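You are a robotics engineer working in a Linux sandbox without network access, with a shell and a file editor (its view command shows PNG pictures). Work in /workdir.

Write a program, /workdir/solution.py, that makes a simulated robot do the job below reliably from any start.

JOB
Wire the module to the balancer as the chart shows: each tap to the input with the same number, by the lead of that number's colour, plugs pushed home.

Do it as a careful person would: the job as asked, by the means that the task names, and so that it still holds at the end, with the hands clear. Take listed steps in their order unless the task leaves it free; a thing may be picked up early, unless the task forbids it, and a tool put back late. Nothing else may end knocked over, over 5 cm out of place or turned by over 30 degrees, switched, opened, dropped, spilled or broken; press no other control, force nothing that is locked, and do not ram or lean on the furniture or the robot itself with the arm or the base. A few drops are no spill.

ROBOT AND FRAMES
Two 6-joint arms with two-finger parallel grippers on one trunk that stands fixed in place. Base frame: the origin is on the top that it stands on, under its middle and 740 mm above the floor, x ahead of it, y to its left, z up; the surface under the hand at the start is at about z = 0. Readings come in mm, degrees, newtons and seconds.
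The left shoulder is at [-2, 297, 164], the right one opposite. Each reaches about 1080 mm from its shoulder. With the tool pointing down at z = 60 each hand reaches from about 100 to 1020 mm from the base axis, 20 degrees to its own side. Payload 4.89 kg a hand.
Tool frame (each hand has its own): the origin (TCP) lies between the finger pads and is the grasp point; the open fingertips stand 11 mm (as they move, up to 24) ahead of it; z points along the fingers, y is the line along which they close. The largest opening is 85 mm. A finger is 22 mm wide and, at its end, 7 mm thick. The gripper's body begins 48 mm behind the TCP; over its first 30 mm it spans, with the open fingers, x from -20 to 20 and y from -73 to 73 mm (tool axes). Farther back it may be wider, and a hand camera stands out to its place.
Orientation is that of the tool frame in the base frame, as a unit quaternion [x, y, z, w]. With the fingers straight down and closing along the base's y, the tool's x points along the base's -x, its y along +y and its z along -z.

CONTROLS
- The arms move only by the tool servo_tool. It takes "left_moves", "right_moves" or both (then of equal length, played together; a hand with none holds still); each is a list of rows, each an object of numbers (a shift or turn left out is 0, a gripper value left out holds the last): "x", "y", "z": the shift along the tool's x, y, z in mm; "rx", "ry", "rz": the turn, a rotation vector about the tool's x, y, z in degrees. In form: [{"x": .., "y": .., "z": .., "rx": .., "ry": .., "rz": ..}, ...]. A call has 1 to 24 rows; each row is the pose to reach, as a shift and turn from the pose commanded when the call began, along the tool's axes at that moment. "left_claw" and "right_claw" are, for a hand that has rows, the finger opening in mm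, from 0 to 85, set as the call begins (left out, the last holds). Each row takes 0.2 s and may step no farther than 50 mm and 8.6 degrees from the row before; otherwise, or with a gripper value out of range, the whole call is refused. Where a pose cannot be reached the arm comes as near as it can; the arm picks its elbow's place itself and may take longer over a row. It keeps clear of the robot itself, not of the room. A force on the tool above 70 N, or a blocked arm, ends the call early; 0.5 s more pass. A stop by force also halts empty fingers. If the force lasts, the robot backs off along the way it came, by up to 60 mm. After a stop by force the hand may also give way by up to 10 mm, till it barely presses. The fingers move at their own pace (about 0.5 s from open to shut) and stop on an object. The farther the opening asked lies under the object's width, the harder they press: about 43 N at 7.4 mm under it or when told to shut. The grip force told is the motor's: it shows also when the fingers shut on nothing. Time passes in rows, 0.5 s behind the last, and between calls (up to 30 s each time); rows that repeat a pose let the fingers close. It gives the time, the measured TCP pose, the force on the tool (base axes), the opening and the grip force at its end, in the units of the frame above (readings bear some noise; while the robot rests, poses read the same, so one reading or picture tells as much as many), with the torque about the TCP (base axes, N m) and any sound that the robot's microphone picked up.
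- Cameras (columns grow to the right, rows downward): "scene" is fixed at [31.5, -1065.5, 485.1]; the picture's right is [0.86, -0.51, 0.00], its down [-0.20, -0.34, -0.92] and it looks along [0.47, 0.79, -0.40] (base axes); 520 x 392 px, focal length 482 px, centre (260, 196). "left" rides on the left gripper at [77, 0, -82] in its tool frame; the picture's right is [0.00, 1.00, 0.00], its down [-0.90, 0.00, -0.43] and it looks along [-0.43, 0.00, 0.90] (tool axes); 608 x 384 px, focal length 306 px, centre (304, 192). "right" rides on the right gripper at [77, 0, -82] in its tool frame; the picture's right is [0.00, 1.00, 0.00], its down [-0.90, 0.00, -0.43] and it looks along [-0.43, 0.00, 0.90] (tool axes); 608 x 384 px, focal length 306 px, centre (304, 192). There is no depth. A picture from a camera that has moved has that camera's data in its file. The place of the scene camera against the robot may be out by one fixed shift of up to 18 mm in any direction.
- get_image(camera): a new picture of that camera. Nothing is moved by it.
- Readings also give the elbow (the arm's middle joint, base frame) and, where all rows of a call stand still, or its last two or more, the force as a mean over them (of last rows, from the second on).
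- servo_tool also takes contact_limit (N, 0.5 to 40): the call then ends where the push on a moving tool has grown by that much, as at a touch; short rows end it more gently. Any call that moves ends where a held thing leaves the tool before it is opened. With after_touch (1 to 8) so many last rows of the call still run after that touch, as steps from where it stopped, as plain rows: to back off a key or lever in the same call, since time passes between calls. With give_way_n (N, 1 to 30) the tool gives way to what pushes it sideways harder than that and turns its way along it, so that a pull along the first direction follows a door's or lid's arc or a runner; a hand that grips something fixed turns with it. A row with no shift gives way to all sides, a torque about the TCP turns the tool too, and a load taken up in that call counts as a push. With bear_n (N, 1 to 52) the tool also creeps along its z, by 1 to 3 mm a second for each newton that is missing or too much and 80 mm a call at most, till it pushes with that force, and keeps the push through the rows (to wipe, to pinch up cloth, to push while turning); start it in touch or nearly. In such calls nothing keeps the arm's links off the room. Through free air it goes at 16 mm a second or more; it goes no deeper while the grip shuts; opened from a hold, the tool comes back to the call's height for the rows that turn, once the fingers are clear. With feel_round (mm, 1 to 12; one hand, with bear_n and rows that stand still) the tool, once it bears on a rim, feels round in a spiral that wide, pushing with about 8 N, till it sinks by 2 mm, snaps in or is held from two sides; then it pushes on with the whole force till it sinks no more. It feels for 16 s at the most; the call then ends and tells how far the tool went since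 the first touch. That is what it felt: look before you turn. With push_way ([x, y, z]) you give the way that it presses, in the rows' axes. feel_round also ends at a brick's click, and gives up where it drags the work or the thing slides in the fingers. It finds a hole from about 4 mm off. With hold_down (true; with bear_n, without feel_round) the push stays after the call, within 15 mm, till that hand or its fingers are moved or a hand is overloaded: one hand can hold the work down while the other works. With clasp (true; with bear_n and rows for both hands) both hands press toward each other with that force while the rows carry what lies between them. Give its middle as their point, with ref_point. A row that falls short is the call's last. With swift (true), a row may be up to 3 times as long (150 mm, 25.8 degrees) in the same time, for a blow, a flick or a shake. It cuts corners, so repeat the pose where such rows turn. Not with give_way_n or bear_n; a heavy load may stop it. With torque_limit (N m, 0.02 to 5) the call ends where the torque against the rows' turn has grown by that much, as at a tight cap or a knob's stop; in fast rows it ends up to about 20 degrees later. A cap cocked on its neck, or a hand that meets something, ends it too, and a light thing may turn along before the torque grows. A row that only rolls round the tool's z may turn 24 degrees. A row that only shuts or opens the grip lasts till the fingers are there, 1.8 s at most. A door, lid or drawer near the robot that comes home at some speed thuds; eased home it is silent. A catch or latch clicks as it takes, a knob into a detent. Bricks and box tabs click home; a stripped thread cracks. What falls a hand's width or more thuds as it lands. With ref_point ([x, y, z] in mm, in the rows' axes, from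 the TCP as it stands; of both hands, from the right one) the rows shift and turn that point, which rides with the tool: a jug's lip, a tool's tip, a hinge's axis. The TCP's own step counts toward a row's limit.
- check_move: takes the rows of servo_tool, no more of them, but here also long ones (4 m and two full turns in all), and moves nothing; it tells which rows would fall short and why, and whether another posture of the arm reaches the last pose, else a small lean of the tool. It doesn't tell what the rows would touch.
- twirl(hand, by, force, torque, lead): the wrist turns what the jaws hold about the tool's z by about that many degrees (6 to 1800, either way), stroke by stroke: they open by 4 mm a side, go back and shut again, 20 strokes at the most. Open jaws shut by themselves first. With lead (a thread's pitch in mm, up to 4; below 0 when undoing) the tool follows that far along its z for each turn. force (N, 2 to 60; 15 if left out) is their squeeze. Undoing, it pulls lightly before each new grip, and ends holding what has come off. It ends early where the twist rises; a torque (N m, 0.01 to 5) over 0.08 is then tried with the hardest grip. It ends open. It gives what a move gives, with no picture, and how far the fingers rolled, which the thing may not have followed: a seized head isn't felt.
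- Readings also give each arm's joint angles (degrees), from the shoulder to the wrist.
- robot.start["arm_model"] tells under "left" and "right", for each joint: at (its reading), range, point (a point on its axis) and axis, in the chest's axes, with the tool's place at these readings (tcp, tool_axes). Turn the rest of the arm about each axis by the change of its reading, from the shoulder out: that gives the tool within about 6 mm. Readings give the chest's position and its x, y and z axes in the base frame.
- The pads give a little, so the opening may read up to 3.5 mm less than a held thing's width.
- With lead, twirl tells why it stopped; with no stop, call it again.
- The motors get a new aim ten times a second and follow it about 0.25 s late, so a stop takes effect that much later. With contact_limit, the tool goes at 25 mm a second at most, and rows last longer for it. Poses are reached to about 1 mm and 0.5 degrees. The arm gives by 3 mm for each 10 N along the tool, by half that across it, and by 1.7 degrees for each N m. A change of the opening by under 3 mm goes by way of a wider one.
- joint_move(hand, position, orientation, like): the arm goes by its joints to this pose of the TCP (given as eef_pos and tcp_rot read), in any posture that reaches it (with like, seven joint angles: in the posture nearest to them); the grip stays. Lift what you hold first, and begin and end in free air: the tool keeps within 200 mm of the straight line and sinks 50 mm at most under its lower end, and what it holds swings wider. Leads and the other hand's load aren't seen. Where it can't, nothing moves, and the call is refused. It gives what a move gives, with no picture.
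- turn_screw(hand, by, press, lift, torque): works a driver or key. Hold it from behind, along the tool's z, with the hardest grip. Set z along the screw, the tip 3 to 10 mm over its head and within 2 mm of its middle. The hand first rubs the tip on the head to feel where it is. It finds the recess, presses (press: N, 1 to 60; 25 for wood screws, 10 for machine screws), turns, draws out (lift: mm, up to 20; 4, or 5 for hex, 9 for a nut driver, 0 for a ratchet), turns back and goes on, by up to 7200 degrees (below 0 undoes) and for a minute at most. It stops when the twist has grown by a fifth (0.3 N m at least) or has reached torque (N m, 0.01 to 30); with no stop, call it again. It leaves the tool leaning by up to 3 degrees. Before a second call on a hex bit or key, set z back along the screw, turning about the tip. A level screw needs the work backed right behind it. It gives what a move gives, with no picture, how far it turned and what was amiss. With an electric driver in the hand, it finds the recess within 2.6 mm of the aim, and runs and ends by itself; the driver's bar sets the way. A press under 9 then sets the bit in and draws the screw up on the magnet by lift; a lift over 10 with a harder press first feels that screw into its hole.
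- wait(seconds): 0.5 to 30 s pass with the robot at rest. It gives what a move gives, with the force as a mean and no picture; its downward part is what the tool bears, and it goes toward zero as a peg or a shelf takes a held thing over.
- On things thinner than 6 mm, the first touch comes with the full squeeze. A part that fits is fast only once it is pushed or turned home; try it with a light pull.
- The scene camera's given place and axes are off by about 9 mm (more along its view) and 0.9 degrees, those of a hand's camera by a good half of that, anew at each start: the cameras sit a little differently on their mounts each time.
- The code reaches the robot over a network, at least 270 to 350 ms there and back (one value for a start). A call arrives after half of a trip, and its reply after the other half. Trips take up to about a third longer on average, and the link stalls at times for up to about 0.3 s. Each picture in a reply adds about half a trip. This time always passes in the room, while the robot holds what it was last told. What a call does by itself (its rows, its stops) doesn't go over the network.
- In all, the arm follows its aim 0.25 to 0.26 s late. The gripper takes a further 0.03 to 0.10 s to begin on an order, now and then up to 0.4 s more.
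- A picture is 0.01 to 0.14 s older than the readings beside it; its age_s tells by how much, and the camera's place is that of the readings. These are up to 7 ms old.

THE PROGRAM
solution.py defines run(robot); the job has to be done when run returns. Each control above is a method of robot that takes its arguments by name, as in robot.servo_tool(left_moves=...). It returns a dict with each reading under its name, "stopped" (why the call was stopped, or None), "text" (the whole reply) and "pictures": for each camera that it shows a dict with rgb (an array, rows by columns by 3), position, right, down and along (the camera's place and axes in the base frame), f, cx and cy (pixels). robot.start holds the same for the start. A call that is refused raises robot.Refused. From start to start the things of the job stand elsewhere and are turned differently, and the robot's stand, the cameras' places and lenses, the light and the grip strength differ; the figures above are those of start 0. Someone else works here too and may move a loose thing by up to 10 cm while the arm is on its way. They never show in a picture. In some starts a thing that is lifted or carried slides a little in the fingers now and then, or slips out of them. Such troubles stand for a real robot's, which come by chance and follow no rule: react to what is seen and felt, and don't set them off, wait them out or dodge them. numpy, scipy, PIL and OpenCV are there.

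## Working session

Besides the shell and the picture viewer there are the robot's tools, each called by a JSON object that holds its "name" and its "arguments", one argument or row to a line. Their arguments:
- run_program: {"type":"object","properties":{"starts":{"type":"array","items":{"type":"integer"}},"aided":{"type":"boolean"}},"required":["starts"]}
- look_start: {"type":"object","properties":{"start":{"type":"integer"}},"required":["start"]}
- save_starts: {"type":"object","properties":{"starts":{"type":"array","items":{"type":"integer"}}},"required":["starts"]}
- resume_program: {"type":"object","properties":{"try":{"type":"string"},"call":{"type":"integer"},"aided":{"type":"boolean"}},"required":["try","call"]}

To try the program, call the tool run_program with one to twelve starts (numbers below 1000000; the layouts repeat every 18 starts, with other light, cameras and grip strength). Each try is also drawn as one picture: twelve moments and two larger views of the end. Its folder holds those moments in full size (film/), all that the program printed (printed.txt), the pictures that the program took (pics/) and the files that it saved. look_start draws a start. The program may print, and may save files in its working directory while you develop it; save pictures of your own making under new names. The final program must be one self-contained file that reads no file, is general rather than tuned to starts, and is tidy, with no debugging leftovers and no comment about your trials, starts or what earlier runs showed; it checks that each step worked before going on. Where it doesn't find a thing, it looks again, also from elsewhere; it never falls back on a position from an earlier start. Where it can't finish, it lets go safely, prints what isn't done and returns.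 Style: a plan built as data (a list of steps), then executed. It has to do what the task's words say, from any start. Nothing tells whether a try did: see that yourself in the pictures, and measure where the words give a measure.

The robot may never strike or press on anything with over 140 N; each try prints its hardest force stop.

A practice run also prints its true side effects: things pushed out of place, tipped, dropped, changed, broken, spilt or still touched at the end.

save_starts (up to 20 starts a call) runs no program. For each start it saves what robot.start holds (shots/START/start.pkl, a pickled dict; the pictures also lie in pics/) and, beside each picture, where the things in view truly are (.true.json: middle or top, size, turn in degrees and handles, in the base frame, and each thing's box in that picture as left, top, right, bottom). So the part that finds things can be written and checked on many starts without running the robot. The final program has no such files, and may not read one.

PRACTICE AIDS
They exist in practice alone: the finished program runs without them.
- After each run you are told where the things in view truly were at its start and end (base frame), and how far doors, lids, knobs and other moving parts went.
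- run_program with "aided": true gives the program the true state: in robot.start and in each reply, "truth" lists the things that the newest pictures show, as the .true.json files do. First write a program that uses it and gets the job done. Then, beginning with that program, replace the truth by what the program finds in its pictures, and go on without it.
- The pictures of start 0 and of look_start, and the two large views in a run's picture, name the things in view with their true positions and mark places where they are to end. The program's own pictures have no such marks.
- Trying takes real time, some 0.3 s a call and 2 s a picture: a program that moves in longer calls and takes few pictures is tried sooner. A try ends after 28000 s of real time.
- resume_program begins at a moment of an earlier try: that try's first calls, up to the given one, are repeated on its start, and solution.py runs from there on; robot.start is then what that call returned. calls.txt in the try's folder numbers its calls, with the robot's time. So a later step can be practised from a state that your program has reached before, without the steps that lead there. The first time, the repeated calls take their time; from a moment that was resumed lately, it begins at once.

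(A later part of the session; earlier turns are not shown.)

```bash
cd /workdir && cat src/p2*.py src/p5*.py
```

```text
# ---------------------------------------------------------------- moving

STEP_MM, STEP_DEGREES = 46.0, 8.3
SWIFT_MM, SWIFT_DEGREES = 75.0, 17.0
LEASH, CARRY_LIMIT = 335.0, 9.0
PARKING = {hand: [pose([x, SIDE[hand] * y, z], DOWN) for x, y, z in
                  ((400, 370, 380), (400, 520, 380), (430, 220, 400), (370, 380, 580), (330, 660, 560), (200, 200, 580),
                   (130, 760, 480))]
           for hand in HANDS}
Load = namedtuple("Load", "clearance anchor leash")


def straight(A, B, step=STEP_MM):
    """Poses on the straight line from A (left out) to B."""
    count = int(max(distance(A[:3, 3], B[:3, 3]) / step, angle_between(A, B) / STEP_DEGREES)) + 1
    swing = Rotation.from_matrix(A[:3, :3].T @ B[:3, :3]).as_rotvec()
    return [pose(A[:3, 3] + t * (B[:3, 3] - A[:3, 3]), A[:3, :3] @ Rotation.from_rotvec(t * swing).as_matrix())
            for t in np.arange(1, count + 1) / count]


def sweep(a, b):
    """Roughly how far the hand moves between two sets of joint angles."""
    return np.linalg.norm((a - b) * JOINT_SWEEP, axis=-1)


def joint_line(a, b, step=22.0):
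    return np.linspace(a, b, int(sweep(a, b) / step) + 2)[1:]


def joint_path(hand, a, b, step, degrees):
    """Poses of the tool, at most so far apart, as the joints turn evenly from a (left out) to b."""
    poses = place_tool(hand, np.linspace(a, b, 21))
    longest = max(np.linalg.norm(np.diff(poses[:, :3, 3], axis=0), axis=1).max() / step,
                  angle_between(poses[1:], poses[:-1]).max() / degrees)
    return list(place_tool(hand, np.linspace(a, b, int(20 * longest) + 2)[1:]))


def explore(start, goal, allowed, patience, random):
    """Joint angles that lead from start to goal in allowed lines, found by growing a tree from each; or None."""
    trees = [[[start]], [[goal]]]
    for count in range(patience):
        branches, own = {}, count % 2
        target = trees[own][random.integers(len(trees[own]))][-1]
        target = target + random.normal(size=6) * random.choice([25, 60, 130, 260]) / JOINT_SWEEP
        for k in (own, 1 - own):
            branch = trees[k][sweep(np.array([branch[-1] for branch in trees[k]]), target).argmin()]
            line = joint_line(branch[-1], target)
            free = np.cumprod(allowed(line)).sum()
            if free == len(line) or free > 2:
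                target = line[-1] if free == len(line) else line[free - 2]
                branches[k] = branch + [target]
                trees[k].append(branches[k])
            if k not in branches:
                break
        else:
            if free == len(line):
                stops = branches[0] + branches[1][-2::-1]
                kept = [0]
                while kept[-1] < len(stops) - 1:
                    kept.append(next(k for k in range(len(stops) - 1, 0, -1)
                                     if k == kept[-1] + 1 or allowed(joint_line(stops[kept[-1]], stops[k])).all()))
                return [stops[k] for k in kept]
    return None


class Rig:
    """The two arms: their readings, and moves that keep clear of the room and of each other."""

    def __init__(self, robot):
        self.robot = robot
        self.solids, self.loose, self.aside, self.loads, self.mat = [], [], {}, {}, {}
        self.at, self.opening, self.squeeze, self.force = {}, {}, {}, {}
        self.stopped, self.random = None, np.random.default_rng(0)
        self.mount = {hand: (np.eye(4), np.zeros(3)) for hand in HANDS}
        self.read(robot.start)
        self.aim = dict(self.at)

    def read(self, reply):
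        self.time = reply["t"]
        for hand in HANDS:
            axes = Rotation.from_quat(reply[hand + "_tcp_rot"]).as_matrix()
            self.at[hand] = pose(reply[hand + "_eef_pos"] + self.mount[hand][1], axes)
            self.opening[hand], self.squeeze[hand] = reply[hand + "_grip_width"], reply[hand + "_grip_force"]
            self.force[hand] = np.array(reply[hand + "_wrist_force"])

    def adopt(self, mounts):
        """Take over each camera's place on its hand and each arm's shift against the bench."""
        for hand in HANDS:
            change = mounts[hand][1] - self.mount[hand][1]
            self.at[hand], self.aim[hand] = shifted(self.at[hand], change), shifted(self.aim[hand], change)
        self.mount = mounts

    def picture(self, hand):
        return View(hand, self.robot.get_image(camera=hand)["pictures"][hand], self)

    def play(self, paths, claws=None, **options):
        """Run the hands along their lists of poses.  True if they came to the ends."""
        count = max(len(path) for path in paths.values())
        paths = {hand: list(path) + [path[-1]] * (count - len(path)) for hand, path in paths.items()}
        arguments = {hand + "_claw": float(opening) for hand, opening in (claws or {}).items()}
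        first = 0
        while first < count:
            last = first + 1
            while last < min(count, first + 24) and all(
                    angle_between(self.aim[hand], path[last]) < 165 for hand, path in paths.items()):
                last += 1
            for hand, path in paths.items():
                arguments[hand + "_moves"] = [self.row(inverse(self.aim[hand]) @ T) for T in path[first:last]]
            try:
                reply = self.robot.servo_tool(**arguments, **options)
            except self.robot.Refused as refusal:
                raise Trouble(f"a move was refused: {refusal}")
            self.read(reply)
            self.stopped = reply["stopped"]
            arrived = self.stopped is None
            for hand, path in paths.items():
                at, goal = self.at[hand], path[last - 1]
                off = max(distance(at[:3, 3], goal[:3, 3]) - 0.5 * np.linalg.norm(self.force[hand]), 3 * angle_between(at, goal))
                arrived &= off < 14
                if self.stopped and angle_between(self.aim[hand], goal) < 1 and angle_between(at, goal) < 2:
                    self.aim[hand] = pose(at[:3, 3], goal[:3, :3])
                else:
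                    short = off > 4 or f"{hand} hand out of reach" in reply["text"]
                    self.aim[hand] = at if self.stopped or short or "bear_n" in options else goal
            if not arrived:
                return False
            arguments, first = {}, last
        return True

    @staticmethod
    def row(T):
        values = np.concatenate([T[:3, 3], Rotation.from_matrix(T[:3, :3]).as_rotvec(degrees=True)])
        return dict(zip(("x", "y", "z", "rx", "ry", "rz"), map(float, values)))

    def line(self, hand, goal, step=STEP_MM, **options):
        return self.play({hand: straight(self.aim[hand], goal, step)}, **options)

    def settle(self, hand, goal, tolerance, limit):
        """Go to the goal and nudge the hand till its readings agree.  False if it touched something."""
        if not self.line(hand, goal, contact_limit=limit):
            return False
        for _ in range(5):
            error = carry(goal, [0, 0, 35]) - carry(self.at[hand], [0, 0, 35])
            if np.linalg.norm(error - 0.6 * goal[:3, 2] * (error @ goal[:3, 2])) < tolerance:
                break
            if not self.line(hand, shifted(self.aim[hand], 0.65 * error), contact_limit=limit):
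                return False
        return True

    def claw(self, hand, opening):
        self.play({hand: [self.aim[hand]]}, {hand: opening})
        return self.opening[hand]

    def furnish(self, solids, loose):
        """Take note of what the arms must not touch, and of the spaces where loose leads and plugs may be."""
        self.solids, self.loose = solids, loose
        for hand in HANDS:
            parked = [posture(hand, T, 85) for T in PARKING[hand][3:6]]
            self.aside[hand] = [arm for arm in parked if room_gap(arm, solids, 8)[0] > 0]

    def gap(self, hand, poses, opening, margin=8.0, other=None):
        """For each pose, the room to spare; the other arm stands as given, or else makes way as best it can."""
        own = posture(hand, poses, opening)
        apart = np.max([arms_gap(own, arm) for arm in ([other] if other else self.aside[OTHER[hand]])], axis=0)
        return np.min([room_gap(own, self.solids, margin), self_gap(own), apart, own.slack], axis=0)

    def headroom(self, hand, poses, opening):
        """For each pose, how far the hand is above the space where loose leads and plugs may be."""
        own = posture(hand, poses, opening)
        return np.min([(space.gap(own.hand) - own.radii).min(axis=1) for space in self.loose], axis=0)

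    def standing(self, hand):
        return posture(hand, self.aim[hand], self.opening[hand])

    def corridor(self, hand, goal, opening):
        """A test of joint angles on the way to the goal: clear of all things, above the loose leads except at
        the ends, and within reach of a held lead's other end."""
        other, load = self.standing(OTHER[hand]), self.loads.get(hand, Load(0.0, None, 0.0))
        ends = np.array([self.aim[hand], goal])
        end_joints, end_headroom = solve_arm(hand, ends)[0], self.headroom(hand, ends, opening)
        cramped = min(self.gap(hand, ends[0], opening, -2, other)[0] - 1.5, 0)

        def allowed(joints):
            poses, away = place_tool(hand, joints), sweep(joints[:, None], end_joints)
            good = self.gap(hand, poses, opening, np.minimum(0.1 * away.min(axis=1) - 2, 8), other) >= cramped * (away[:, 0] < 200)
            aside = np.linalg.norm(poses[:, None, :2, 3] - ends[:, :2, 3], axis=2)
            good &= self.headroom(hand, poses, opening) > np.minimum((end_headroom + 1.5 * aside - 12).min(axis=1), load.clearance - 6)
            if load.anchor is not None:
                leash = max(load.leash, distance(ends[0, :3, 3], load.anchor) + 15)
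                good &= np.linalg.norm(poses[:, :3, 3] - load.anchor, axis=1) < leash
            return good

        return allowed

    def route(self, hand, goal, opening, patience):
        """A clear path to the goal: up, across and down if that will do, or else any that can be found."""
        allowed, clearance = self.corridor(hand, goal, opening), self.loads[hand].clearance if hand in self.loads else 0
        first, last = solve_arm(hand, [self.aim[hand], goal])[0]
        if not allowed(last[None])[0] or distance(place_tool(hand, last[None])[0], goal) > 0.1:
            return None
        ends = []
        for T in (self.aim[hand], goal):
            raised = [shifted(T, UP * by) for by in range(0, 260, 10)]
            ends.append(raised[np.argmax(self.headroom(hand, raised, opening) > clearance + 2)])
        top = max(T[2, 3] for T in ends)
        for way in [ends] + [[shifted(T, UP * (top + rise - T[2, 3])) for T in ends] for rise in (0, 30, 80)]:
            stops = [first, *solve_arm(hand, way)[0], last]
            if allowed(np.vstack([joint_line(a, b) for a, b in itertools.pairwise(stops)])).all():
                break
        else:
            stops = explore(first, last, allowed, patience, self.random)
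        if stops is None:
            return None
        steps = (STEP_MM, STEP_DEGREES) if hand in self.loads else (SWIFT_MM, SWIFT_DEGREES)
        legs = [joint_path(hand, a, b, *steps) for a, b in itertools.pairwise(stops) if sweep(a, b) > 0.01] or [[goal]]
        return [T for leg in legs for T in leg + leg[-1:] * (hand not in self.loads)]

    def go(self, hand, goal, patience, claw=None):
        """Go to the goal if there is a route: swiftly with an empty hand, feeling for a caught lead with a full one."""
        early = claw is not None and claw < self.opening[hand] + 2
        path = self.route(hand, goal, claw if early else self.opening[hand], patience)
        if path is None:
            return False
        manner = {"contact_limit": CARRY_LIMIT} if hand in self.loads else {"swift": True}
        arrived = self.play({hand: path}, {hand: claw} if early else None, **manner)
        if self.stopped:
            raise Trouble(f"the {hand} hand was stopped on its way")
        if arrived and claw is not None and not early:
            self.claw(hand, claw)
        return arrived

    def travel(self, hand, goal, claw=None):
        """Take the hand to the goal; the other hand, if it is empty, makes way."""
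        other = OTHER[hand]
        fixed = self.standing(other) if other in self.loads else None
        if self.gap(hand, goal, self.opening[hand] if claw is None else claw, -2, fixed)[0] > 0:
            for patience in (0, 100, 250):
                if patience > 100 and not self.loads:
                    self.park(hand, [self.aim[other]])
                if patience and fixed is None:
                    line = joint_line(*solve_arm(hand, [self.aim[hand], goal])[0], 120)
                    self.park(other, [*place_tool(hand, line), shifted(goal, UP * 80)])
                if self.go(hand, goal, patience, claw):
                    return
        raise NoWay(f"the {hand} hand finds no clear way")

    def park(self, hand, wanted):
        """Take an empty hand well away from the poses that are wanted for the other one."""
        other = posture(OTHER[hand], wanted, 85)
        places = [self.aim[hand]] + [T for T in PARKING[hand] if self.gap(hand, T, 85)[0] > 0]
        merit = np.array([min(arms_gap(posture(hand, T, 85), other).min(), 120)
                          - 0.04 * distance(T[:3, 3], self.aim[hand][:3, 3]) for T in places])
        for k in itertools.takewhile(lambda k: k > 0, np.argsort(-merit)[:4]):
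            if self.go(hand, places[k], 80):
                return


# ---------------------------------------------------------------- the bench

CHART_WIDTH, CHART_LEAN, STRIPE_PITCH = 423.0, 30.0, 49.0
LABEL_BEHIND, LABEL_SIZE = 45.0, (23.0, 200.0)
Socket = namedtuple("Socket", "box number")


def on_floor(place):
    return pose([place[0], place[1], 0], turn(UP, np.degrees(place[2])))


def hands_for(point):
    """Both hands, first the one that is better placed to work at this point."""
    return sorted(HANDS, key=lambda hand: abs(distance(point[:2], SHOULDER[:2] * [1, -SIDE[hand]]) - 470))


class Bench:
    """What stands on the bench, and the pictures that tell of it."""

    def __init__(self, rig):
        self.rig = rig
        self.rows, self.tables, self.chart, self.plugged = {}, {}, None, {}
        unexplored = [Box(pose([450, 0, 60]), [500, 1400, 130]), Box(pose([800, 0, 120]), [300, 1000, 260])]
        rig.furnish(unexplored, unexplored)

    def look(self, hand, T=None):
        if T is not None:
            self.rig.travel(hand, T)
        view = self.rig.picture(hand)
        if self.tables:
            plugs = [Box(self.seated(socket), [18, 17, 32], (colour,)) for socket, colour in self.plugged.items()]
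            interpret(view, self.things() + plugs, self.tables[hand])
        return view

    def try_looks(self, hand, poses):
        """Pictures from those of the poses that the hand can get to."""
        views = []
        for T in poses:
            try:
                views.append(self.look(hand, T))
< truncated lines 300-329 >
...ose([2, y, 2]), [22, 22, 5], ("white", "black")) for y in (-153, 153)]
        things += [Box(base @ pose([590, 0, 30]), [90, 2000, 60], COLOURS),
                   Box(base @ pose([200, 800, 0]), [2000, 80, 2], COLOURS)]
        if self.chart is not None:
            things += [Box(self.board() @ pose([0, 150, -20]), [CHART_WIDTH + 6, 306, 44], COLOURS),
                       Box(self.chart @ pose([110, 0, 5]), [190, CHART_WIDTH + 10, 10], COLOURS)]
        return things

    def board(self):
        """The chart's face: x to the reader's right, y up the board, from the middle of its lower edge."""
        return self.chart @ pose(axes=turn([0, 1, 0], CHART_LEAN) @ frame([-1, 0, 0], np.array([0.0, -1.0, 0.0])))

    def furnish(self):
        module, base = on_floor(self.rows["module"]), on_floor(self.rows["balancer"])
        solids = self.things() + [Box(base @ pose([200, 885, 500]), [3000, 200, 1400])]
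        if self.chart is None:
            solids.append(Box(base @ pose([430, 0, 130]), [280, 600, 260]))
        self.rig.furnish(solids, [Box(base, [3000, 3000, 100]), Box(base @ pose([95, 0, 0]), [290, 760, 140]),
                                  Box(base @ pose([50, 0, 0]), [200, 300, 240]),
                                  Box(module @ pose([-20, 0, 0]), [190, 290, 310])])

    def side_looks(self, side):
        x, y = self.rows["balancer"][:2]
        return [looking(np.array([x + dx, y + side * 290, 390]), lean) for dx, lean in ((70, 0), (260, 8))]

    def find_boxes(self):
        """Find both rows of sockets and calibrate the cameras on them."""
        rig, views = self.rig, []
        rig.travel("left", PARKING["left"][0])
        for eye in ([420, -20, 590], [380, -160, 520], [380, 120, 520]):
            views += self.try_looks("right", [looking(np.array(eye, float))])
            self.rows = {name: find_row(views, name) for name in SOCKET_TOP}
            if all(row is not None for row in self.rows.values()):
                break
        else:
            raise Trouble("the module and the balancer were not found")
        self.furnish()
        middle = np.append((self.rows["module"][:2] + self.rows["balancer"][:2]) / 2, 0)
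        for hand in HANDS[::-1]:
            side = SIDE[hand]
            poses = [looking(middle + [0, side * 110, 290], 18, -side * 90), looking(middle + [50, 0, 390]),
                     looking(middle + [0, -side * 70, 290], 22, side * 90), looking(middle + [-90, 0, 270], 25)]
            rig.park(OTHER[hand], poses)
            views += self.try_looks(hand, poses + self.side_looks(side))
        guesses = [{name: row + [dx, dy, 0] for name, row in self.rows.items()}
                   for dx, dy in ((0, 0), (0, -14), (0, 14), (-12, 0), (12, 0))]
        mounts, self.rows, share = max((calibrate(views, rows) for rows in guesses), key=lambda result: result[2])
        if share < 0.85:
            raise Trouble("the cameras could not be calibrated")
        rig.adopt(mounts)
        for hand in HANDS:
            rig.mat[hand] = np.median([view.mat for view in views if view.hand == hand], axis=0)
            self.tables[hand] = paint_table(rig.mat[hand])
        self.furnish()

    def row_seen(self, view, box):
        """The row of sockets as the rings in this picture place it, or None if they are not near where they were."""
        row, places = self.rows[box], rings_on_level(view, SOCKET_TOP[box])[1]
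        apart = np.linalg.norm(places[:, None] - self.sockets(box), axis=2)
        near = apart.min(axis=1) < 7
        if not near.any():
            return None
        return least_squares(lambda new: np.append((socket_places(new, SOCKET_TOP[box])[apart.argmin(axis=1)[near]] - places[near]),
                                                   20 * (new[2] - row[2])), row, loss="soft_l1", f_scale=0.4).x

    def label_seen(self, view):
        """The module's row of sockets as its yellow label in this picture places it, or None."""
        image = (view.rgb + 1.0) * MAT_PAINT / view.mat
        yellow = (image[..., 1] > 1.8 * image[..., 2]) & (image[..., 0] > 0.7) & (image[..., 0] < 1.45 * image[..., 1])
        yellow = cv2.morphologyEx(yellow.astype(np.uint8), cv2.MORPH_CLOSE, np.ones((9, 9), np.uint8))

        def best_fit(row, reach, cell):
            span = np.arange(-reach, reach + 1.0, cell)
            grid = carry(on_floor(row), np.dstack(np.meshgrid(span, span, SOCKET_TOP["module"])))
            pixels = view.project(grid + on_floor(row)[:3, 0] * LABEL_BEHIND)
            shown = (view.sample(yellow, pixels) * view.inside(pixels)).astype(np.float32)
            size = tuple(int(length / cell) | 1 for length in LABEL_SIZE)
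            cover = cv2.blur(cv2.blur(shown, size, borderType=cv2.BORDER_CONSTANT), (3, 3))
            return cover.max(), *grid.reshape(-1, 3)[cover.argmax(), :2], row[2]

        row = self.rows["module"]
        for yaws, reach, cell in ((range(-36, 37, 3), 240, 3), (np.arange(-2, 2.1, 0.5), 115, 1)):
            cover, *row = max(best_fit(np.add(row, [0, 0, np.radians(yaw)]), reach, cell) for yaw in yaws)
        return np.array(row) if cover > 0.85 else None

    def find_module_again(self):
        """Look whether the module has been moved, and take note of where it is."""
        x, y = self.rows["module"][:2]
        free = [hand for hand in hands_for([x, y]) if hand not in self.rig.loads]
        for hand, (ahead, aside, lean) in itertools.product(free, ((50, 0, 0), (40, 110, 0), (110, 190, -8))):
            for view in self.try_looks(hand, [looking(np.array([x + ahead, y + SIDE[hand] * aside, 430]), lean)]):
                row = self.label_seen(view)
                if row is not None:
                    if np.abs((row - self.rows["module"]) * [1, 1, 100]).max() > 4:
                        self.rows["module"] = row
                        self.keep_to_rings([view])
                    return

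    def keep_to_rings(self, views):
        """Place the module anew by its rings.  False if the pictures show none where they were."""
        rows = [row for row in (self.row_seen(view, "module") for view in views) if row is not None]
        if rows:
            self.rows["module"] = rows[0]
        self.furnish()
        return bool(rows)

    def follow_module(self, views):
        if not self.keep_to_rings(views):
            self.find_module_again()

    def free_places(self, views, colour, here, load, hand, shunned):
        """Bare spots on the mat, not far from here, with room round them for the hands; the best first."""
        x, y = self.rows["balancer"][:2]
        grid = np.mgrid[-140:340:4, -640:640:4, 3:4].reshape(3, 120, 320).transpose(1, 2, 0) + [x, y, 0]
        others = [k for name, k in PAINT_INDEX.items() if name != colour]
        seen = np.array([view.sees(grid) for view in views])
        covered = [view.sample(cv2.blur(view.shares[..., others].sum(axis=2, dtype=np.uint8), (3, 3)), view.project(grid)) > 150
                   for view in views]
        bare = seen.any(axis=0) & ~(seen & covered).any(axis=0)
        room = np.min([solid.gap(grid) * (1 if solid.corners()[:, 2].max() < 30 else 0.55) for solid in self.rig.solids], axis=0)
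        merit = np.minimum(4 * ndimage.distance_transform_edt(bare), 45) + np.minimum(1.5 * room, 80)
        merit -= 0.06 * np.linalg.norm(grid - here, axis=2) + np.maximum(170 - np.abs(grid[..., 1] - y), 0)
        for place in shunned:
            merit -= 0.6 * np.maximum(60 - np.linalg.norm(grid - place, axis=2), 0)
        if load.anchor is not None:
            merit -= np.maximum(np.linalg.norm(grid - load.anchor, axis=2) - LEASH + 50, 0)
        for h in HANDS:
            reach = np.linalg.norm(grid[..., :2] - SHOULDER[:2] * [1, -SIDE[h]], axis=2)
            merit -= (200 if h == hand else 40) * (reach < 280) + (200 if h == hand else 10) * (reach > 780)
        for _ in range(12):
            place = grid.reshape(-1, 3)[merit.argmax()]
            merit[np.linalg.norm(grid - place, axis=2) < 45] = -np.inf
            yield place

    def chart_place(self, view):
        """The pose of the middle of the chart's lower edge, from the corners of its white margin, or None."""
        image = (view.rgb + 1.0) * MAT_PAINT / view.mat
        plain = (np.abs(image[..., 0] / image[..., 2] - 1.02) < 0.14) & (image.sum(axis=2) > 2.4)
        plain = cv2.morphologyEx(plain.astype(np.uint8), cv2.MORPH_OPEN, np.ones((13, 13), np.uint8))
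        places = view.on_level(np.argwhere(plain)[:, ::-1].astype(float), 0)
        ahead = places[:, :2] - self.rows["balancer"][:2]
        places = places[(ahead[:, 0] > 255) & (np.abs(ahead[:, 1]) < 420) & view.sees(places, -3)]
        if len(places) == 0:
            return None
        left, right = (places[np.argmin(places[:, 0] + k * places[:, 1])] for k in (-0.5, 0.5))
        if abs(distance(left, right) - CHART_WIDTH) > 14:
            return None
        return on_floor([*(left + right)[:2] / 2, np.arctan2(right[0] - left[0], left[1] - right[1])])

    def read_chart(self):
        """Find the chart and give the colours of its stripes, number 1 first."""
        x, y = self.rows["balancer"][:2]
        hand = "left" if y > 0 else "right"
        for shift, lean in (([200, 0, 480], 34), ([230, 60, 430], 34), ([230, -60, 430], 34), ([140, 0, 520], 38)):
            for view in self.try_looks(hand, [looking(np.add([x, y, 0.0], shift), lean)]):
                self.chart = self.chart_place(view)
                if self.chart is None:
                    continue
                stripes = [[[(k - 3.5) * STRIPE_PITCH, up, 0] for up in range(122, 196, 4)] for k in range(8)]
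                rgb = view.sample(view.rgb, view.project(carry(self.board(), np.array(stripes))))
                likely = paint_likelihoods(self.tables[hand], rgb)[..., :8] + 1e-9
                shares = (likely / likely.sum(axis=2, keepdims=True)).mean(axis=1)
                numbers, colours = linear_sum_assignment(-shares)
                if np.sort(shares[numbers, colours])[1] > 0.35:
                    self.furnish()
                    return [COLOURS[k] for k in colours]
        raise Trouble("the chart could not be read")

    def spots(self, views, colour, least=1):
        """Places where the pictures show a lump of this colour as thick as a plug, the surest first."""
        maps, lines = [], []
        for view in views:
            scale = view.f / max(view.eye[2] - 20, 100) * -view.T[2, 2]
            blurred = cv2.GaussianBlur(evidence(view, colour), (0, 0), 3.6 * scale)
            peaks = (blurred > 0.1) & (blurred == ndimage.maximum_filter(blurred, int(14 * scale) | 1))
            pixels = np.argwhere(peaks)[np.argsort(-blurred[peaks])[:12], ::-1].astype(float)
            maps.append(blurred)
            lines += [view.on_level(pixels[:, None], np.arange(7.0, 125, 4)[:, None])]
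        points = np.concatenate(lines)
        seen = np.array([view.sees(points, 8) for view in views])
        values = np.array([view.sample(blurred, view.project(points)) for view, blurred in zip(views, maps)])
        gaps = np.min([points[..., 2]] + [thing.gap(points) for thing in self.rig.solids], axis=0)
        scores = (values * seen).sum(axis=0) / (seen.sum(axis=0) + 0.4) - 0.001 * points[..., 2]
        scores[(gaps < 3) | (gaps > 36) | (seen.sum(axis=0) < min(len(views) - 1, least))] = -1
        scores[np.hypot(points[..., 0] - SHOULDER[0], np.abs(points[..., 1]) + SHOULDER[1]) < 84] = -1
        found = []
        for k in np.argsort(-scores.max(axis=1)):
            point, score = points[k, scores[k].argmax()], scores[k].max()
            if score > 0.12 and all(distance(point, other) > 26 for other, _ in found):
                found.append((point, score))
        return found

    def standing_spots(self, views, colour):
        """Places where the pictures show a plug of this colour that stands in a hole of a strip."""
        found, maps = [], [cv2.blur(evidence(view, colour), (5, 5)) for view in views]
        for point in self.holes() + UP * BODY[2]:
            back = point + UP * BODY[2]
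            showing = [view for view, own in zip(views, maps) if view.sees(back) and view.sample(own, view.project(back)) > -0.2]
            if showing:
                poses = np.array([pose(point, turn(UP, yaw) @ DOWN) for yaw in range(0, 360, 20)])
                score, ideal = np.sum([Patch(view, colour, point).score(poses, 1.1) for view in showing], axis=0)
                if (score / (ideal + 100)).max() > 0.28:
                    found.append(point)
        return found

    def near_look(self, hand, point, wish, reach=185.0):
        """A picture of the point from near by; wish rates the directions of sight."""
        rig = self.rig
        leans = [np.eye(3)] + [turn(axis, by) for axis in ([1, 0, 0], [0, 1, 0]) for by in (-42, -22, 22, 42)]
        sights = [CAMERA_IN_TOOL[:3, :3] @ unit([x, y, 1]) for x in (-0.55, 0, 0.55) for y in (-0.35, 0.02)]
        axes = np.array([turn(UP, yaw) @ lean @ DOWN for yaw in range(0, 360, 45) for lean in leans])
        ways = np.concatenate([axes @ sight for sight in sights])
        poses = np.tile(np.eye(4), (len(ways), 1, 1))
        poses[:, :3, :3] = np.tile(axes, (len(sights), 1, 1))
        poses[:, :3, 3] = point - reach * ways - poses[:, :3, :3] @ CAMERA_IN_TOOL[:3, 3]
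        merit = wish(ways) - 0.08 * np.abs(solve_arm(hand, poses)[0] - solve_arm(hand, rig.aim[hand])[0]).max(axis=1)
        for offset in ([0, 0, 0], [12, 0, 0], [-12, 0, 0], [0, 12, 0], [0, -12, 0]):
            merit -= 9 * np.any([thing.hit(point + offset, -ways)[0] < reach for thing in self.things()], axis=0)
        other = rig.standing(OTHER[hand]) if OTHER[hand] in rig.loads else None
        headroom = rig.headroom(hand, poses, 85)
        usable = (rig.gap(hand, poses, 85, 20, other) > 0) & (headroom > -25) & (ways[:, 2] < -0.2)
        for k in [k for k in np.argsort(-merit - 1.5 * np.minimum(headroom, 0)) if usable[k]][:4]:
            try:
                rig.travel(hand, poses[k], 85)
                return self.look(hand)
            except Trouble:
                continue
        raise Trouble(f"the {hand} hand cannot get a look")

    def close_look(self, point, earlier):
        """A picture of the point from a side that the earlier pictures lack."""
        def wish(ways):
            slant = np.degrees(np.arccos(-ways[:, 2]))
            apart = [np.degrees(np.arccos(np.clip(ways @ unit(point - view.eye), -1, 1))) for view in earlier]
            return np.minimum(np.min(apart, axis=0), 52) - np.maximum(slant - 40, 0) if earlier else -np.abs(slant - 22)

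        hand = earlier[-1].hand if earlier else hands_for(point)[0]
        for hand, reach in itertools.product((hand, OTHER[hand]), (185.0, 240.0)):
            try:
                return self.near_look(hand, point, wish, reach)
            except Trouble:
                continue
        raise Trouble("no hand can get a close look")
```

```bash
cd /workdir && cat src/p7*.py src/p1*.py
```

```text
# ---------------------------------------------------------------- grasps

TIP = fingertip(0)
WIDTHS = {"top": (11.3, 14.0), "pin": (2.6, 5.2), "body": (10.5, 19.0), "lead": (0.7, 7.5),
          "sides": (11.3, 16.0), "length": (45.0, 52.0), "ends": (29.0, 36.0)}
OPENINGS, SHUT_TO = {"sides": 26, "length": 58, "ends": 40}, {"sides": 4, "length": 40, "ends": 22}
GRID = (np.indices((12, 12)).reshape(2, -1).T - 5.5) / 6
FACES = {kind: [np.insert(GRID, axis, side, axis=1) * BODY for side in (-1, 1)] for kind, axis in (("sides", 1), ("ends", 2))}
FACES["length"] = [FACES["ends"][0], np.insert(4 * GRID, 2, PIN_TIP, axis=1)]
Grasp = namedtuple("Grasp", "merit kind hand T opening")
Course = namedtuple("Course", "far_end start bend")


def clutter(views, T, colour, reach):
    """Points on leads and other plugs within reach of this plug, and which of them have its colour."""
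    shape = (reach + 1, reach + 1, reach // 3 + 15)
    corner = np.array([T[0, 3] - reach, T[1, 3] - reach, max(T[2, 3] - shape[2], 2)])
    cells = np.indices(shape, np.int16).reshape(3, -1).T
    parts = [Box(T, 2 * BODY + 2), Box(T @ pose([0, 0, 25]), [6, 6, 21])]
    for view in views:
        painted = view.shares[..., :BACKDROP].max(axis=2) > 50
        cells = np.vstack([some[view.sample(painted, view.project(corner + 2 * some)) | ~view.sees(corner + 2 * some, 0)]
                           for some in np.array_split(cells, len(cells) // 50000 + 1)])
    alive, votes = np.ones((len(cells), 8), bool), np.zeros((len(cells), 8), np.int8)
    for view in views:
        points = corner + 2 * cells
        shares = view.shares[..., :8].copy()
        shares[..., PAINT_INDEX["yellow"]] += view.shares[..., PAINT_INDEX["gold"]]
        shares = cv2.morphologyEx(shares, cv2.MORPH_OPEN, np.ones((3, 3), np.uint8))
        pixels = view.project(points)
        body, pin = (part.hit(view.eye, points - view.eye)[0] for part in parts)
        seen = view.sees(points, 0) & (np.minimum(body, pin) > 1)
        alive &= ~seen[:, None] | (view.sample(shares, pixels) > 100)
        telling = np.tile(seen[:, None], 8)
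        telling[:, PAINT_INDEX["white"]] &= np.isinf(view.sample(view.known_depth, pixels))
        telling[:, PAINT_INDEX["yellow"]] &= np.isinf(pin)
        telling[:, PAINT_INDEX[colour]] &= np.isinf(body)
        cells, alive, votes = (a[alive.any(axis=1)] for a in (cells, alive, votes + telling))
    points = corner + 2.0 * cells
    alive &= (votes >= 2) & (np.min([part.gap(points) for part in parts], axis=0) > 2)[:, None]
    for flags in alive.T:
        grid = np.zeros(shape, bool)
        grid[tuple(cells[flags].T)] = True
        lumps = ndimage.label(grid, np.ones((3, 3, 3)))[0][tuple(cells[flags].T)]
        flags[flags] = np.bincount(lumps)[lumps] >= 16
    return points[alive.any(axis=1)], alive[alive.any(axis=1), PAINT_INDEX[colour]]


def lead_course(T, lead, far_end):
    """Where the plug's lead ends, its bearing a little way from the plug, and the angle between the two."""
    here, way = carry(T, LEAD_ROOT), T[:3, 0]
    for _ in range(7):
        offsets = lead - here
        lengths = np.linalg.norm(offsets, axis=1)
        ahead = offsets[(lengths > 6) & (lengths < 14) & (offsets @ way > 0.4 * lengths)]
        if len(ahead) >= 3:
            here, way = here + ahead.mean(axis=0), unit(ahead.mean(axis=0))
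    run = (here - T[:3, 3] + 50 * way) * [1, 1, 0]
    start = bearing(run) if np.linalg.norm(run) > 25 else heading(T)
    if far_end is None:
        far_end = T[:3, 3] + turn(UP, start) @ [250, 0, 0]
    return Course(far_end, start, wrapped(start - bearing(far_end - T[:3, 3])))


def reaching(point, z, x, depth):
    """The tool pose whose fingertips reach this far past the point."""
    return pose(point + (depth - TIP) * unit(z), frame(z, x))


def top_grips(pitches=(0,), depths=(24,)):
    """Grips from behind on the narrow sides of the body, as tool poses in the plug's frame."""
    return [reaching(np.array([0, 0, depth - 11 * abs(np.sin(np.radians(pitch))) - BODY[2]]), turn([0, 1, 0], pitch) @ UP,
                     np.array([side, 0.0, 0.0]), 0) for side in (-1, 1) for pitch in pitches for depth in depths]


def off_the_mat(tool, opening):
    """The tool pose, drawn back as far as it takes for the fingertips to clear the mat, and how far that is."""
    lowest = carry(tool, finger_points(opening))[:, 2].min()
    by = max(0.9 - lowest, 0) / max(-tool[2, 2], 0.1)
    return backed(tool, by), by


def grasp_options(T, lead, leaning):
    """Ways to take a plug, as (kind, tool pose, opening, cost); lead holds points on its lead."""
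    pin, options = T[:3, 2], []
    for grip in top_grips((0, -16, 16, -32, 32), (24, 18, 14)):
        cost = 2.5 * (grip[0, 0] > 0) + 5 * abs(grip[0, 2]) + 0.2 * abs(grip[2, 3] + 16)
        options += [("top", T @ grip, opening, cost + 0.2 * (23 - opening)) for opening in (23, 19)]
    if abs(pin[2]) < 0.8:
        square, upright = frame(pin, -UP)[:, 0], np.degrees(np.arcsin(pin[2]))
        for roll, pitch in itertools.product((0, -12, 12, -25, 25, -40, 40), (0, upright, -14, 14, -28, 28)):
            z = turn(pin, roll) @ turn(np.cross(pin, square), pitch) @ square
            for along, depth, opening in itertools.product((30.5, 32.5), (3.5, 7), (17, 11)):
                tool, _ = off_the_mat(reaching(carry(T, [0, 0, along]), z, -pin, depth), opening)
                held = carry(inverse(tool) @ T, PIN_POINTS)
                hold = np.sort(np.minimum(TIP - held[:, 2], 5) * (np.abs(held[:, 0]) < 11.5))[-4:]
                if hold.min() > 1.6:
                    options.append(("pin", tool, opening, 6 + 0.04 * abs(pitch) + 0.5 * (along - 30.5) - 0.8 * hold.mean()
                                    + 0.25 * (17 - opening)))
    for axis, along, side, lean in itertools.product((0, 1), (0, -9), (-1, 1), (0, -30, 30)):
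        if abs(T[2, axis]) < 0.6 and (axis, along) != (0, 0):
            z = turn(T[:3, axis], lean) @ frame(T[:3, axis], -UP)[:, 0]
            tool, by = off_the_mat(reaching(carry(T, [0, 0, along]), z, side * np.cross(T[:3, axis], z), 5), 25)
            options += [("body", backed(tool, more), 25, 11 + 0.3 * (by + more)) for more in (0, 3) if by + more < 6]
    boot = carry(T, LEAD_ROOT)
    leans = [-UP] + [turn(UP, yaw) @ turn([0, 1, 0], 28) @ -UP for yaw in range(0, 360, 90) if leaning]
    _, firsts = np.unique(lead // 9, axis=0, return_index=True)
    for point in lead[firsts]:
        near = lead[np.linalg.norm(lead - point, axis=1) < 9]
        if len(near) >= 10:
            point = near.mean(axis=0)
            _, extent, (way, *_) = np.linalg.svd(near - point, full_matrices=False)
            if extent[1] < 0.55 * extent[0]:
                for side, z, (depth, opening) in itertools.product((-1, 1), leans, ((9, 19), (7, 13), (3, 13))):
                    if abs(z @ way) < 0.8:
                        tool, by = off_the_mat(reaching(point, z, side * way, depth), opening)
                        cost = 12.5 + 0.06 * distance(point, boot) - 0.3 * (depth - by) - 0.1 * (opening - 13)
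                        options.append(("lead", tool, opening, cost))
    return options


def face_options(T, kind, places, least):
    """Ways to close on two opposite faces of a plug, covering at least these shares of them.

    The places are those of the fingertips: how far aside of the second face's middle, and how far past it."""
    faces, options = carry(T, FACES[kind]), []
    first, second = faces.mean(axis=1)
    square, tip = unit(second - first), fingertip(distance(first, second))
    for closing in (square, unit(square * [1, 1, 0.5]), turn(UP, -10) @ square, turn(UP, 10) @ square):
        middle = second + closing * ((first - second) @ closing) / 2
        for lean, side, (aside, depth) in itertools.product(range(-48, 49, 12), (-1, 1), places):
            z = turn(closing, lean) @ frame(closing, -UP)[:, 0]
            x = side * np.cross(closing, z)
            tool = reaching(middle + aside * x, z, x, depth + TIP - tip)
            local = carry(inverse(tool), faces)
            cover = np.mean((np.abs(local[..., 0]) < 11) & (local[..., 2] < tip), axis=1)
            if all(cover > least) and carry(tool, finger_points(round(distance(first, second))))[:, 2].min() > 0:
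                options.append((kind, tool, OPENINGS[kind], 90 * (1 - closing @ square) - 25 * min(*cover, 0.75) + 5 * (kind != "sides")))
    return options


def freeing_options(T):
    """Ways to take a plug whose boot points into a strip: by its narrow sides, by its whole length, or by its body's ends."""
    return (face_options(T, "sides", list(itertools.product((0, -4, 4), (1, 4, 7, 10))), 0.42)
            + face_options(T, "length", list(itertools.product((0, -3.5, 3.5, -7, 7), (4, 7))), (0.4, 0.85))
            + face_options(T, "ends", [(aside, -2) for aside in (0, -4, 4, -7, 7)], 0.2))


@functools.cache
def finger_points(opening):
    """Points on the outside of both fingers (tool frame)."""
    cells = np.array(list(itertools.product((-1, 0, 1), (-1, 1), (-0.3, 0.3, 0.7, 1))))
    points = np.vstack([middle + cells * size / 2 for middle, size in list(finger_blocks(opening))[:2]])
    return np.vstack([points, points * [1, -1, 1]])


def rank_grasps(rig, T, options, points, own, most=300):
    """Those of the ways to take this plug that the hands can make, the best first; points lie on what is in the way."""
    things = [solid for solid in rig.solids if solid.gap(T[:3, 3]) < 200]
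    plug = carry(T, np.vstack([np.mgrid[-1:1.1:0.5, -1:1.1:0.5, -1:1.1:0.25].reshape(3, -1).T * BODY, BOOT_POINTS[:4]]))
    rated = []
    apart = ~own | (Box(T @ pose([12, 0, BOOT_AT]), [16, 4, 4]).gap(points) > 5)
    points, own = points[apart], own[apart]
    for kind, tool, opening, cost in options:
        slant = np.degrees(np.arccos(np.clip(-tool[2, 2], -1, 1)))
        fingers = carry(tool, finger_points(opening))
        room = min([thing.gap(fingers).min() for thing in things] + [9])
        if slant > 52 or fingers[:, 2].min() < 0.6 or room < 0.8:
            continue
        back = inverse(tool)
        widths = {"pin": (4, opening), "lead": (4, opening), "sides": (opening,)}.get(kind, ())
        if any(hand_gap(carry(back, plug), width).min() < 1.2 + (kind == "pin") for width in widths):
            continue
        local = carry(back, points)
        local, same = (a[(np.abs(local[:, 0]) < 19) & (local[:, 2] < TIP + 4)] for a in (local, own))
        if kind == "lead":
            local = local[~same | (np.abs(local[:, 1]) > 5)]
        gaps = np.sort(np.append(hand_gap(local, opening), [9] * 5))
        caught = (np.abs(local[:, 0]) < 11.5) & (np.abs(local[:, 1]) < opening / 2) & (local[:, 2] < TIP - 0.5)
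        caught &= np.abs(local[:, 1]) > SHUT_TO.get(kind, 0) / 2 + 2 * (kind in ("length", "ends")) - 0.1
        merit = np.clip(gaps[4], 0, 3) + 1.2 * min(room, 3) - cost - 0.07 * slant
        merit -= np.hypot(7 * min(np.sum(gaps < 0) / 25, 1.5), 13 * min(caught.sum() / 16, 1))
        rated.append((merit, kind, tool, opening))
    rated = sorted(rated, key=lambda option: -option[0])
    grasps = []
    for hand, kind in itertools.product(HANDS, WIDTHS):
        best = [option for option in rated if option[1] == kind][:most]
        if best:
            tools = np.array([option[2] for option in best])
            opening = OPENINGS.get(kind, 20)
            clear = np.all([rig.gap(hand, tools @ pose([0, 0, -by]), opening, -1) > 0 for by in (0, 25, 60)], axis=0)
            far = 0.004 * distance(T[:3, 3], SHOULDER * [1, -SIDE[hand], 0])
            grasps += [Grasp(merit - far, kind, hand, tool, opening)
                       for (merit, _, tool, opening), ok in zip(best, clear) if ok]
    return sorted(grasps, key=lambda grasp: -grasp.merit)
"""Wire the module to the balancer: eight leads, sixteen right-angle banana plugs.

A plug that stands is taken from above.  A plug that lies is taken by its pin and passed
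in the air to the other hand, which then holds it pin-down.  A plug that cannot be taken
either way is first moved to a free place.  Lengths are in mm, poses are 4 x 4 matrices.
"""
import contextlib
import functools
import itertools
from collections import namedtuple

import cv2
import numpy as np
from scipy import ndimage
from scipy.optimize import least_squares, linear_sum_assignment
from scipy.spatial.transform import Rotation

HANDS = ("left", "right")
OTHER = {"left": "right", "right": "left"}
SIDE = {"left": 1.0, "right": -1.0}
UP = np.array([0.0, 0.0, 1.0])
DOWN = np.diag([-1.0, 1.0, -1.0])


class Trouble(Exception):
    """A step did not work out; the caller looks again and tries another way."""


class NoWay(Trouble):
    """A hand has no clear way to where it is wanted."""


# ---------------------------------------------------------------- poses

def pose(position=(0, 0, 0), axes=np.eye(3)):
    T = np.eye(4)
    T[:3, :3], T[:3, 3] = axes, position
    return T


def turn(axis, degrees):
    return Rotation.from_rotvec(unit(axis) * degrees, degrees=True).as_matrix()


def unit(v):
    v = np.asarray(v, float)
    return v / (np.linalg.norm(v, axis=-1, keepdims=True) + 1e-12)


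def frame(z, x):
    """Axes with the given z, and x as near to the given one as it can be."""
    z = unit(z)
    x = unit(x - z * np.dot(x, z))
    return np.column_stack([x, np.cross(z, x), z])


def inverse(T):
    return pose(-T[:3, :3].T @ T[:3, 3], T[:3, :3].T)


def carry(T, points):
    return np.asarray(points) @ T[:3, :3].T + T[:3, 3]


def shifted(T, by):
    return pose(T[:3, 3] + by, T[:3, :3])


def backed(T, by):
    return shifted(T, -by * T[:3, 2])


def jiggled(poses, spread, random):
    """Each pose shifted and turned at random along its own axes; the spread is in mm and degrees."""
    steps = random.normal(size=(len(poses), 6)) * spread * random.uniform(0.2, 1.3, (len(poses), 1))
    change = np.tile(np.eye(4), (len(poses), 1, 1))
    change[:, :3, :3], change[:, :3, 3] = Rotation.from_rotvec(steps[:, 3:], degrees=True).as_matrix(), steps[:, :3]
    return poses @ change


def angle_between(A, B):
    return np.degrees(np.arccos(np.clip((np.sum(A[..., :3, :3] * B[..., :3, :3], axis=(-2, -1)) - 1) / 2, -1, 1)))


def distance(a, b):
    return float(np.linalg.norm(np.subtract(a, b)))


def dots(a, b):
    return np.sum(a * b, axis=-1)


def wrapped(degrees):
    return (degrees + 180) % 360 - 180


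def bearing(v):
    return np.degrees(np.arctan2(v[..., 1], v[..., 0]))


def heading(T):
    """The bearing of the x axis once the pose is swung, the shortest way, till its z points down."""
    return np.degrees(np.arctan2(T[..., 1, 0] + T[..., 0, 1], T[..., 0, 0] - T[..., 1, 1]))


class Box:
    """A solid box: the pose of its middle, its size, and the paints that parts of it could be taken for."""

    def __init__(self, T, size, paints=()):
        self.T, self.half, self.paints = T, np.asarray(size, float) / 2, paints

    def gap(self, points):
        """Signed distance of the points from the box."""
        return box_gap(np.abs((points - self.T[:3, 3]) @ self.T[:3, :3]) - self.half)

    def corners(self):
        return carry(self.T, np.array(list(itertools.product((-1, 1), repeat=3))) * self.half)

    def hit(self, eye, rays, swell=0.0):
        """How many ray lengths from the eye each ray meets the box (infinite if never), and on which face."""
        start, rays = (eye - self.T[:3, 3]) @ self.T[:3, :3], rays @ self.T[:3, :3] + 1e-9
        middle, spread = -start / rays, (self.half + swell) / np.abs(rays)
        enter, leave = (middle - spread).max(axis=-1), (middle + spread).min(axis=-1)
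        return np.where((enter < leave) & (enter > 0), enter, np.inf), (middle - spread).argmax(axis=-1)


def box_gap(beyond):
    """Signed distance from a box, given how far a point is beyond its faces along each axis."""
    return np.linalg.norm(np.maximum(beyond, 0), axis=-1) + np.minimum(beyond.max(axis=-1), 0)


# ---------------------------------------------------------------- the robot's body

SHOULDER = np.array([60.0, -420.0, 164.0])
UPPER_ARM, FOREARM, WRIST_ASIDE, WRIST_OUT, TOOL_LENGTH = 425.0, 392.0, 134.0, 100.0, 242.0
JOINT_LOW = np.array([-165, -90, 12, -60, 14, -172])
JOINT_HIGH = np.array([165, 105, 158, 265, 166, 172])
LINK_RADII = np.array([80, 68, 64, 50, 48, 48, 48, 50, 62, 62, 44, 42, 42, 42, 44, 44, 44, 44, 44, 42, 42])
FOOT_BALLS = 2
JOINT_SWEEP = np.array([10.0, 10.0, 7.0, 5.0, 4.5, 2.0])


def solve_arm(hand, poses):
    """Joint angles, how far they are within the arm's limits, and the middles of balls that cover its links."""
    poses = np.asarray(poses).reshape(-1, 4, 4)
    mirror = np.array([1.0, -SIDE[hand], 1.0])
    x, z, p = (poses[:, :3, k] * mirror for k in (0, 2, 3))
    wrist = p - TOOL_LENGTH * z - SHOULDER
    radius = np.hypot(wrist[:, 0], wrist[:, 1])
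    q1 = np.arctan2(wrist[:, 1], wrist[:, 0]) - np.arcsin(np.minimum(WRIST_ASIDE / radius, 1))
    out = np.column_stack([np.cos(q1), np.sin(q1), 0 * q1])
    aside = np.cross(UP, out)
    n = unit(np.cross(z, aside))
    end = wrist - WRIST_OUT * n - WRIST_ASIDE * aside
    far, high = dots(end, out), end[:, 2]
    bend = (far ** 2 + high ** 2 - UPPER_ARM ** 2 - FOREARM ** 2) / (2 * UPPER_ARM * FOREARM)
    q3 = np.arccos(np.clip(bend, -1, 1))
    q2 = np.arctan2(far, high) - np.arctan2(FOREARM * np.sin(q3), UPPER_ARM + FOREARM * np.cos(q3))
    q4 = q2 + q3 + np.arctan2(n[:, 2], dots(n, out))
    q5 = np.arccos(np.clip(dots(z, aside), -1, 1))
    q6 = np.arctan2(dots(np.cross(-n, x), z), dots(-n, x))
    q = np.degrees(np.column_stack([q1, q2, q3, q4, q5, q6]))
    slack = np.minimum(radius - WRIST_ASIDE - 25, 10 * np.minimum(q - JOINT_LOW, JOINT_HIGH - q).min(axis=1))
    elbow = UPPER_ARM * (np.sin(q2)[:, None] * out + np.cos(q2)[:, None] * UP)
    balls = [0 * out - 110 * UP, 0 * out]
    balls += [138 * aside + t * elbow for t in np.linspace(0, 1, 7)]
    balls += [elbow + t * (end - elbow) for t in np.linspace(0, 1, 6)]
    balls += [end - 20 * aside, end + 70 * aside, wrist - 115 * n, wrist - 15 * z, wrist + 40 * z, wrist + 85 * z]
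    return q, slack, (np.stack(balls, axis=1) + SHOULDER) * mirror


def place_tool(hand, joints):
    """The poses of the tool at these joint angles."""
    q1, q2, q3, q4, q5, q6 = np.radians(joints).T[..., None]
    out = np.hstack([np.cos(q1), np.sin(q1), 0 * q1])
    aside = np.cross(UP, out)
    n = np.cos(q4 - q2 - q3) * out + np.sin(q4 - q2 - q3) * UP
    z = np.cos(q5) * aside + np.sin(q5) * np.cross(aside, n)
    x = -np.cos(q6) * n - np.sin(q6) * np.cross(z, n)
    end = sum(length * (np.sin(q) * out + np.cos(q) * UP) for length, q in ((UPPER_ARM, q2), (FOREARM, q2 + q3)))
    p = SHOULDER + end + WRIST_OUT * n + WRIST_ASIDE * aside + TOOL_LENGTH * z
    x, z, p = (v * [1, -SIDE[hand], 1] for v in (x, z, p))
    poses = np.tile(np.eye(4), (len(p), 1, 1))
    poses[:, :3] = np.stack([x, np.cross(z, x), z, p], axis=2)
    return poses


def wrist_yaw(hand, poses):
    """How far the joints turn the tool about the vertical, whole turns included."""
    joints = solve_arm(hand, poses)[0]
    return SIDE[hand] * (joints[:, 5] - joints[:, 0])


def fingertip(opening):
    """How far the fingertips stand ahead of the TCP."""
    return 23.8 - 57.0 + np.sqrt(57.0 ** 2 - max(opening / 2 - 5, 0) ** 2)


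@functools.cache
def hand_balls(opening):
    """Balls that cover the hand, as rows of x, y, z, radius in the tool frame; the fingers come first."""
    h, tip = opening / 2, fingertip(opening)
    balls = []
    for s in (-1, 1):
        balls += [(x, s * (h + 3.2), tip - z, 3.2) for x in (-8, 0, 8) for z in (3.2, 12, 24)]
        balls += [(x, s * (h + 9), tip - z, 4.2) for x in (-4, 4) for z in (10, 22, 34)]
    for s in (-1, 1):
        balls += [(x, s * (h + y), tip - z, 10) for x in (-5, 5) for y, z in ((8, 46), (23, 51))]
        balls += [(0, s * (h / 2 + 38), -50, 15), (0, s * (h / 4 + 52), -72, 15), (0, s * (h / 2 + 10), -52, 20)]
    balls += [(0, -22, -82, 24), (0, 22, -82, 24), (0, 0, -128, 42), (-42, 0, -94, 20), (-42, 0, -114, 20),
              (81, 0, -101, 23), (53, 0, -116, 10)]
    return np.array(balls, float)


FINGER_BALLS = 30
COARSE_BALLS = np.r_[0:FINGER_BALLS:4, FINGER_BALLS:len(hand_balls(0))]


def finger_blocks(opening):
    """Middles and sizes of the blocks that make up the finger on the tool's +y side."""
    h, tip = opening / 2, fingertip(opening)
    spans = np.array([[[-11, h, tip - 38], [11, h + 6.5, tip]], [[-8, h, tip - 42], [8, h + 13, tip - 6]],
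                      [[-15, h, tip - 62], [15, h + 33, tip - 42]], [[-20, -20, -150], [20, 70, tip - 62]]])
    return zip(spans.mean(axis=1), spans[:, 1] - spans[:, 0])


def hand_gap(points, opening):
    """Distance of points (tool frame) from the fingers and their linkage."""
    folded = np.concatenate([np.abs(points[..., :2]), points[..., 2:]], axis=-1)
    return np.min([box_gap(np.abs(folded - middle) - size / 2) for middle, size in finger_blocks(opening)], axis=0)


Posture = namedtuple("Posture", "joints slack links hand radii")


def posture(hand, poses, opening):
    poses = np.asarray(poses).reshape(-1, 4, 4)
    joints, slack, links = solve_arm(hand, poses)
    balls = hand_balls(round(opening))
    placed = balls[:, :3] @ poses[:, :3, :3].transpose(0, 2, 1) + poses[:, None, :3, 3]
    return Posture(joints, slack, links, placed, balls[:, 3])


def ball_gap(a, radii_a, b, radii_b):
    """For each pose, the least distance between two sets of balls."""
    squares = dots(a, a)[:, :, None] + dots(b, b)[:, None, :] - 2 * a @ b.transpose(0, 2, 1)
    return (np.sqrt(np.maximum(squares, 0)) - radii_a[:, None] - radii_b).min(axis=(1, 2))


MAST = np.array([[10, 0, 35, 70], [-50, 0, 90, 60]] + [[-80 - 22 * k, 0, 160 + 70 * k, 45] for k in range(10)], float)


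def self_gap(a):
    """How far the hand and wrist are from their own arm and from the mast, beyond what they must keep."""
    ends = np.concatenate([a.hand[:, 3::6], a.hand[:, -7:], a.links[:, -6:]], axis=1)
    radii = np.concatenate([a.radii[3::6], a.radii[-7:], LINK_RADII[-6:]])
    own = ball_gap(ends, radii, a.links[:, :7], LINK_RADII[:7]) - 22
    forearm = ball_gap(a.hand[:, -7:], a.radii[-7:], a.links[:, 9:14], LINK_RADII[9:14]) - 12
    body = np.concatenate([ends, a.links[:, FOOT_BALLS:-6]], axis=1)
    mast = ball_gap(body, np.concatenate([radii, LINK_RADII[FOOT_BALLS:-6]]), MAST[None, :, :3], MAST[:, 3]) - 15
    return np.minimum(np.minimum(own, forearm), mast)


def hands_gap(a, b):
    """How far two hands are from each other, beyond what they must keep; fingers may meet."""
    n = FINGER_BALLS
    return np.minimum(ball_gap(a.hand[:, n:], a.radii[n:], b.hand, b.radii),
                      ball_gap(a.hand[:, :n], a.radii[:n], b.hand[:, n:], b.radii[n:])) - 6


def arms_gap(a, b):
    """How far two arms are from each other, beyond what they must keep."""
    return np.min([hands_gap(a, b), ball_gap(a.links, LINK_RADII, b.links, LINK_RADII) - 30,
                   ball_gap(a.links, LINK_RADII, b.hand[:, COARSE_BALLS], b.radii[COARSE_BALLS]) - 25,
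                   ball_gap(a.hand[:, COARSE_BALLS], a.radii[COARSE_BALLS], b.links, LINK_RADII) - 25], axis=0)


def room_gap(a, solids, margin):
    """How far an arm is from the bench and the solids, beyond the margin (links keep more)."""
    middles = np.concatenate([a.hand, a.links[:, FOOT_BALLS + 1:]], axis=1)
    radii = np.concatenate([a.radii, LINK_RADII[FOOT_BALLS + 1:] + 15])
    radii = radii + np.reshape(margin, (-1, 1)) * (np.arange(len(radii)) < len(a.radii))
    gap = (middles[..., 2] - radii).min(axis=1)
    for solid in solids:
        gap = np.minimum(gap, (solid.gap(middles) - radii).min(axis=1))
    return gap
```

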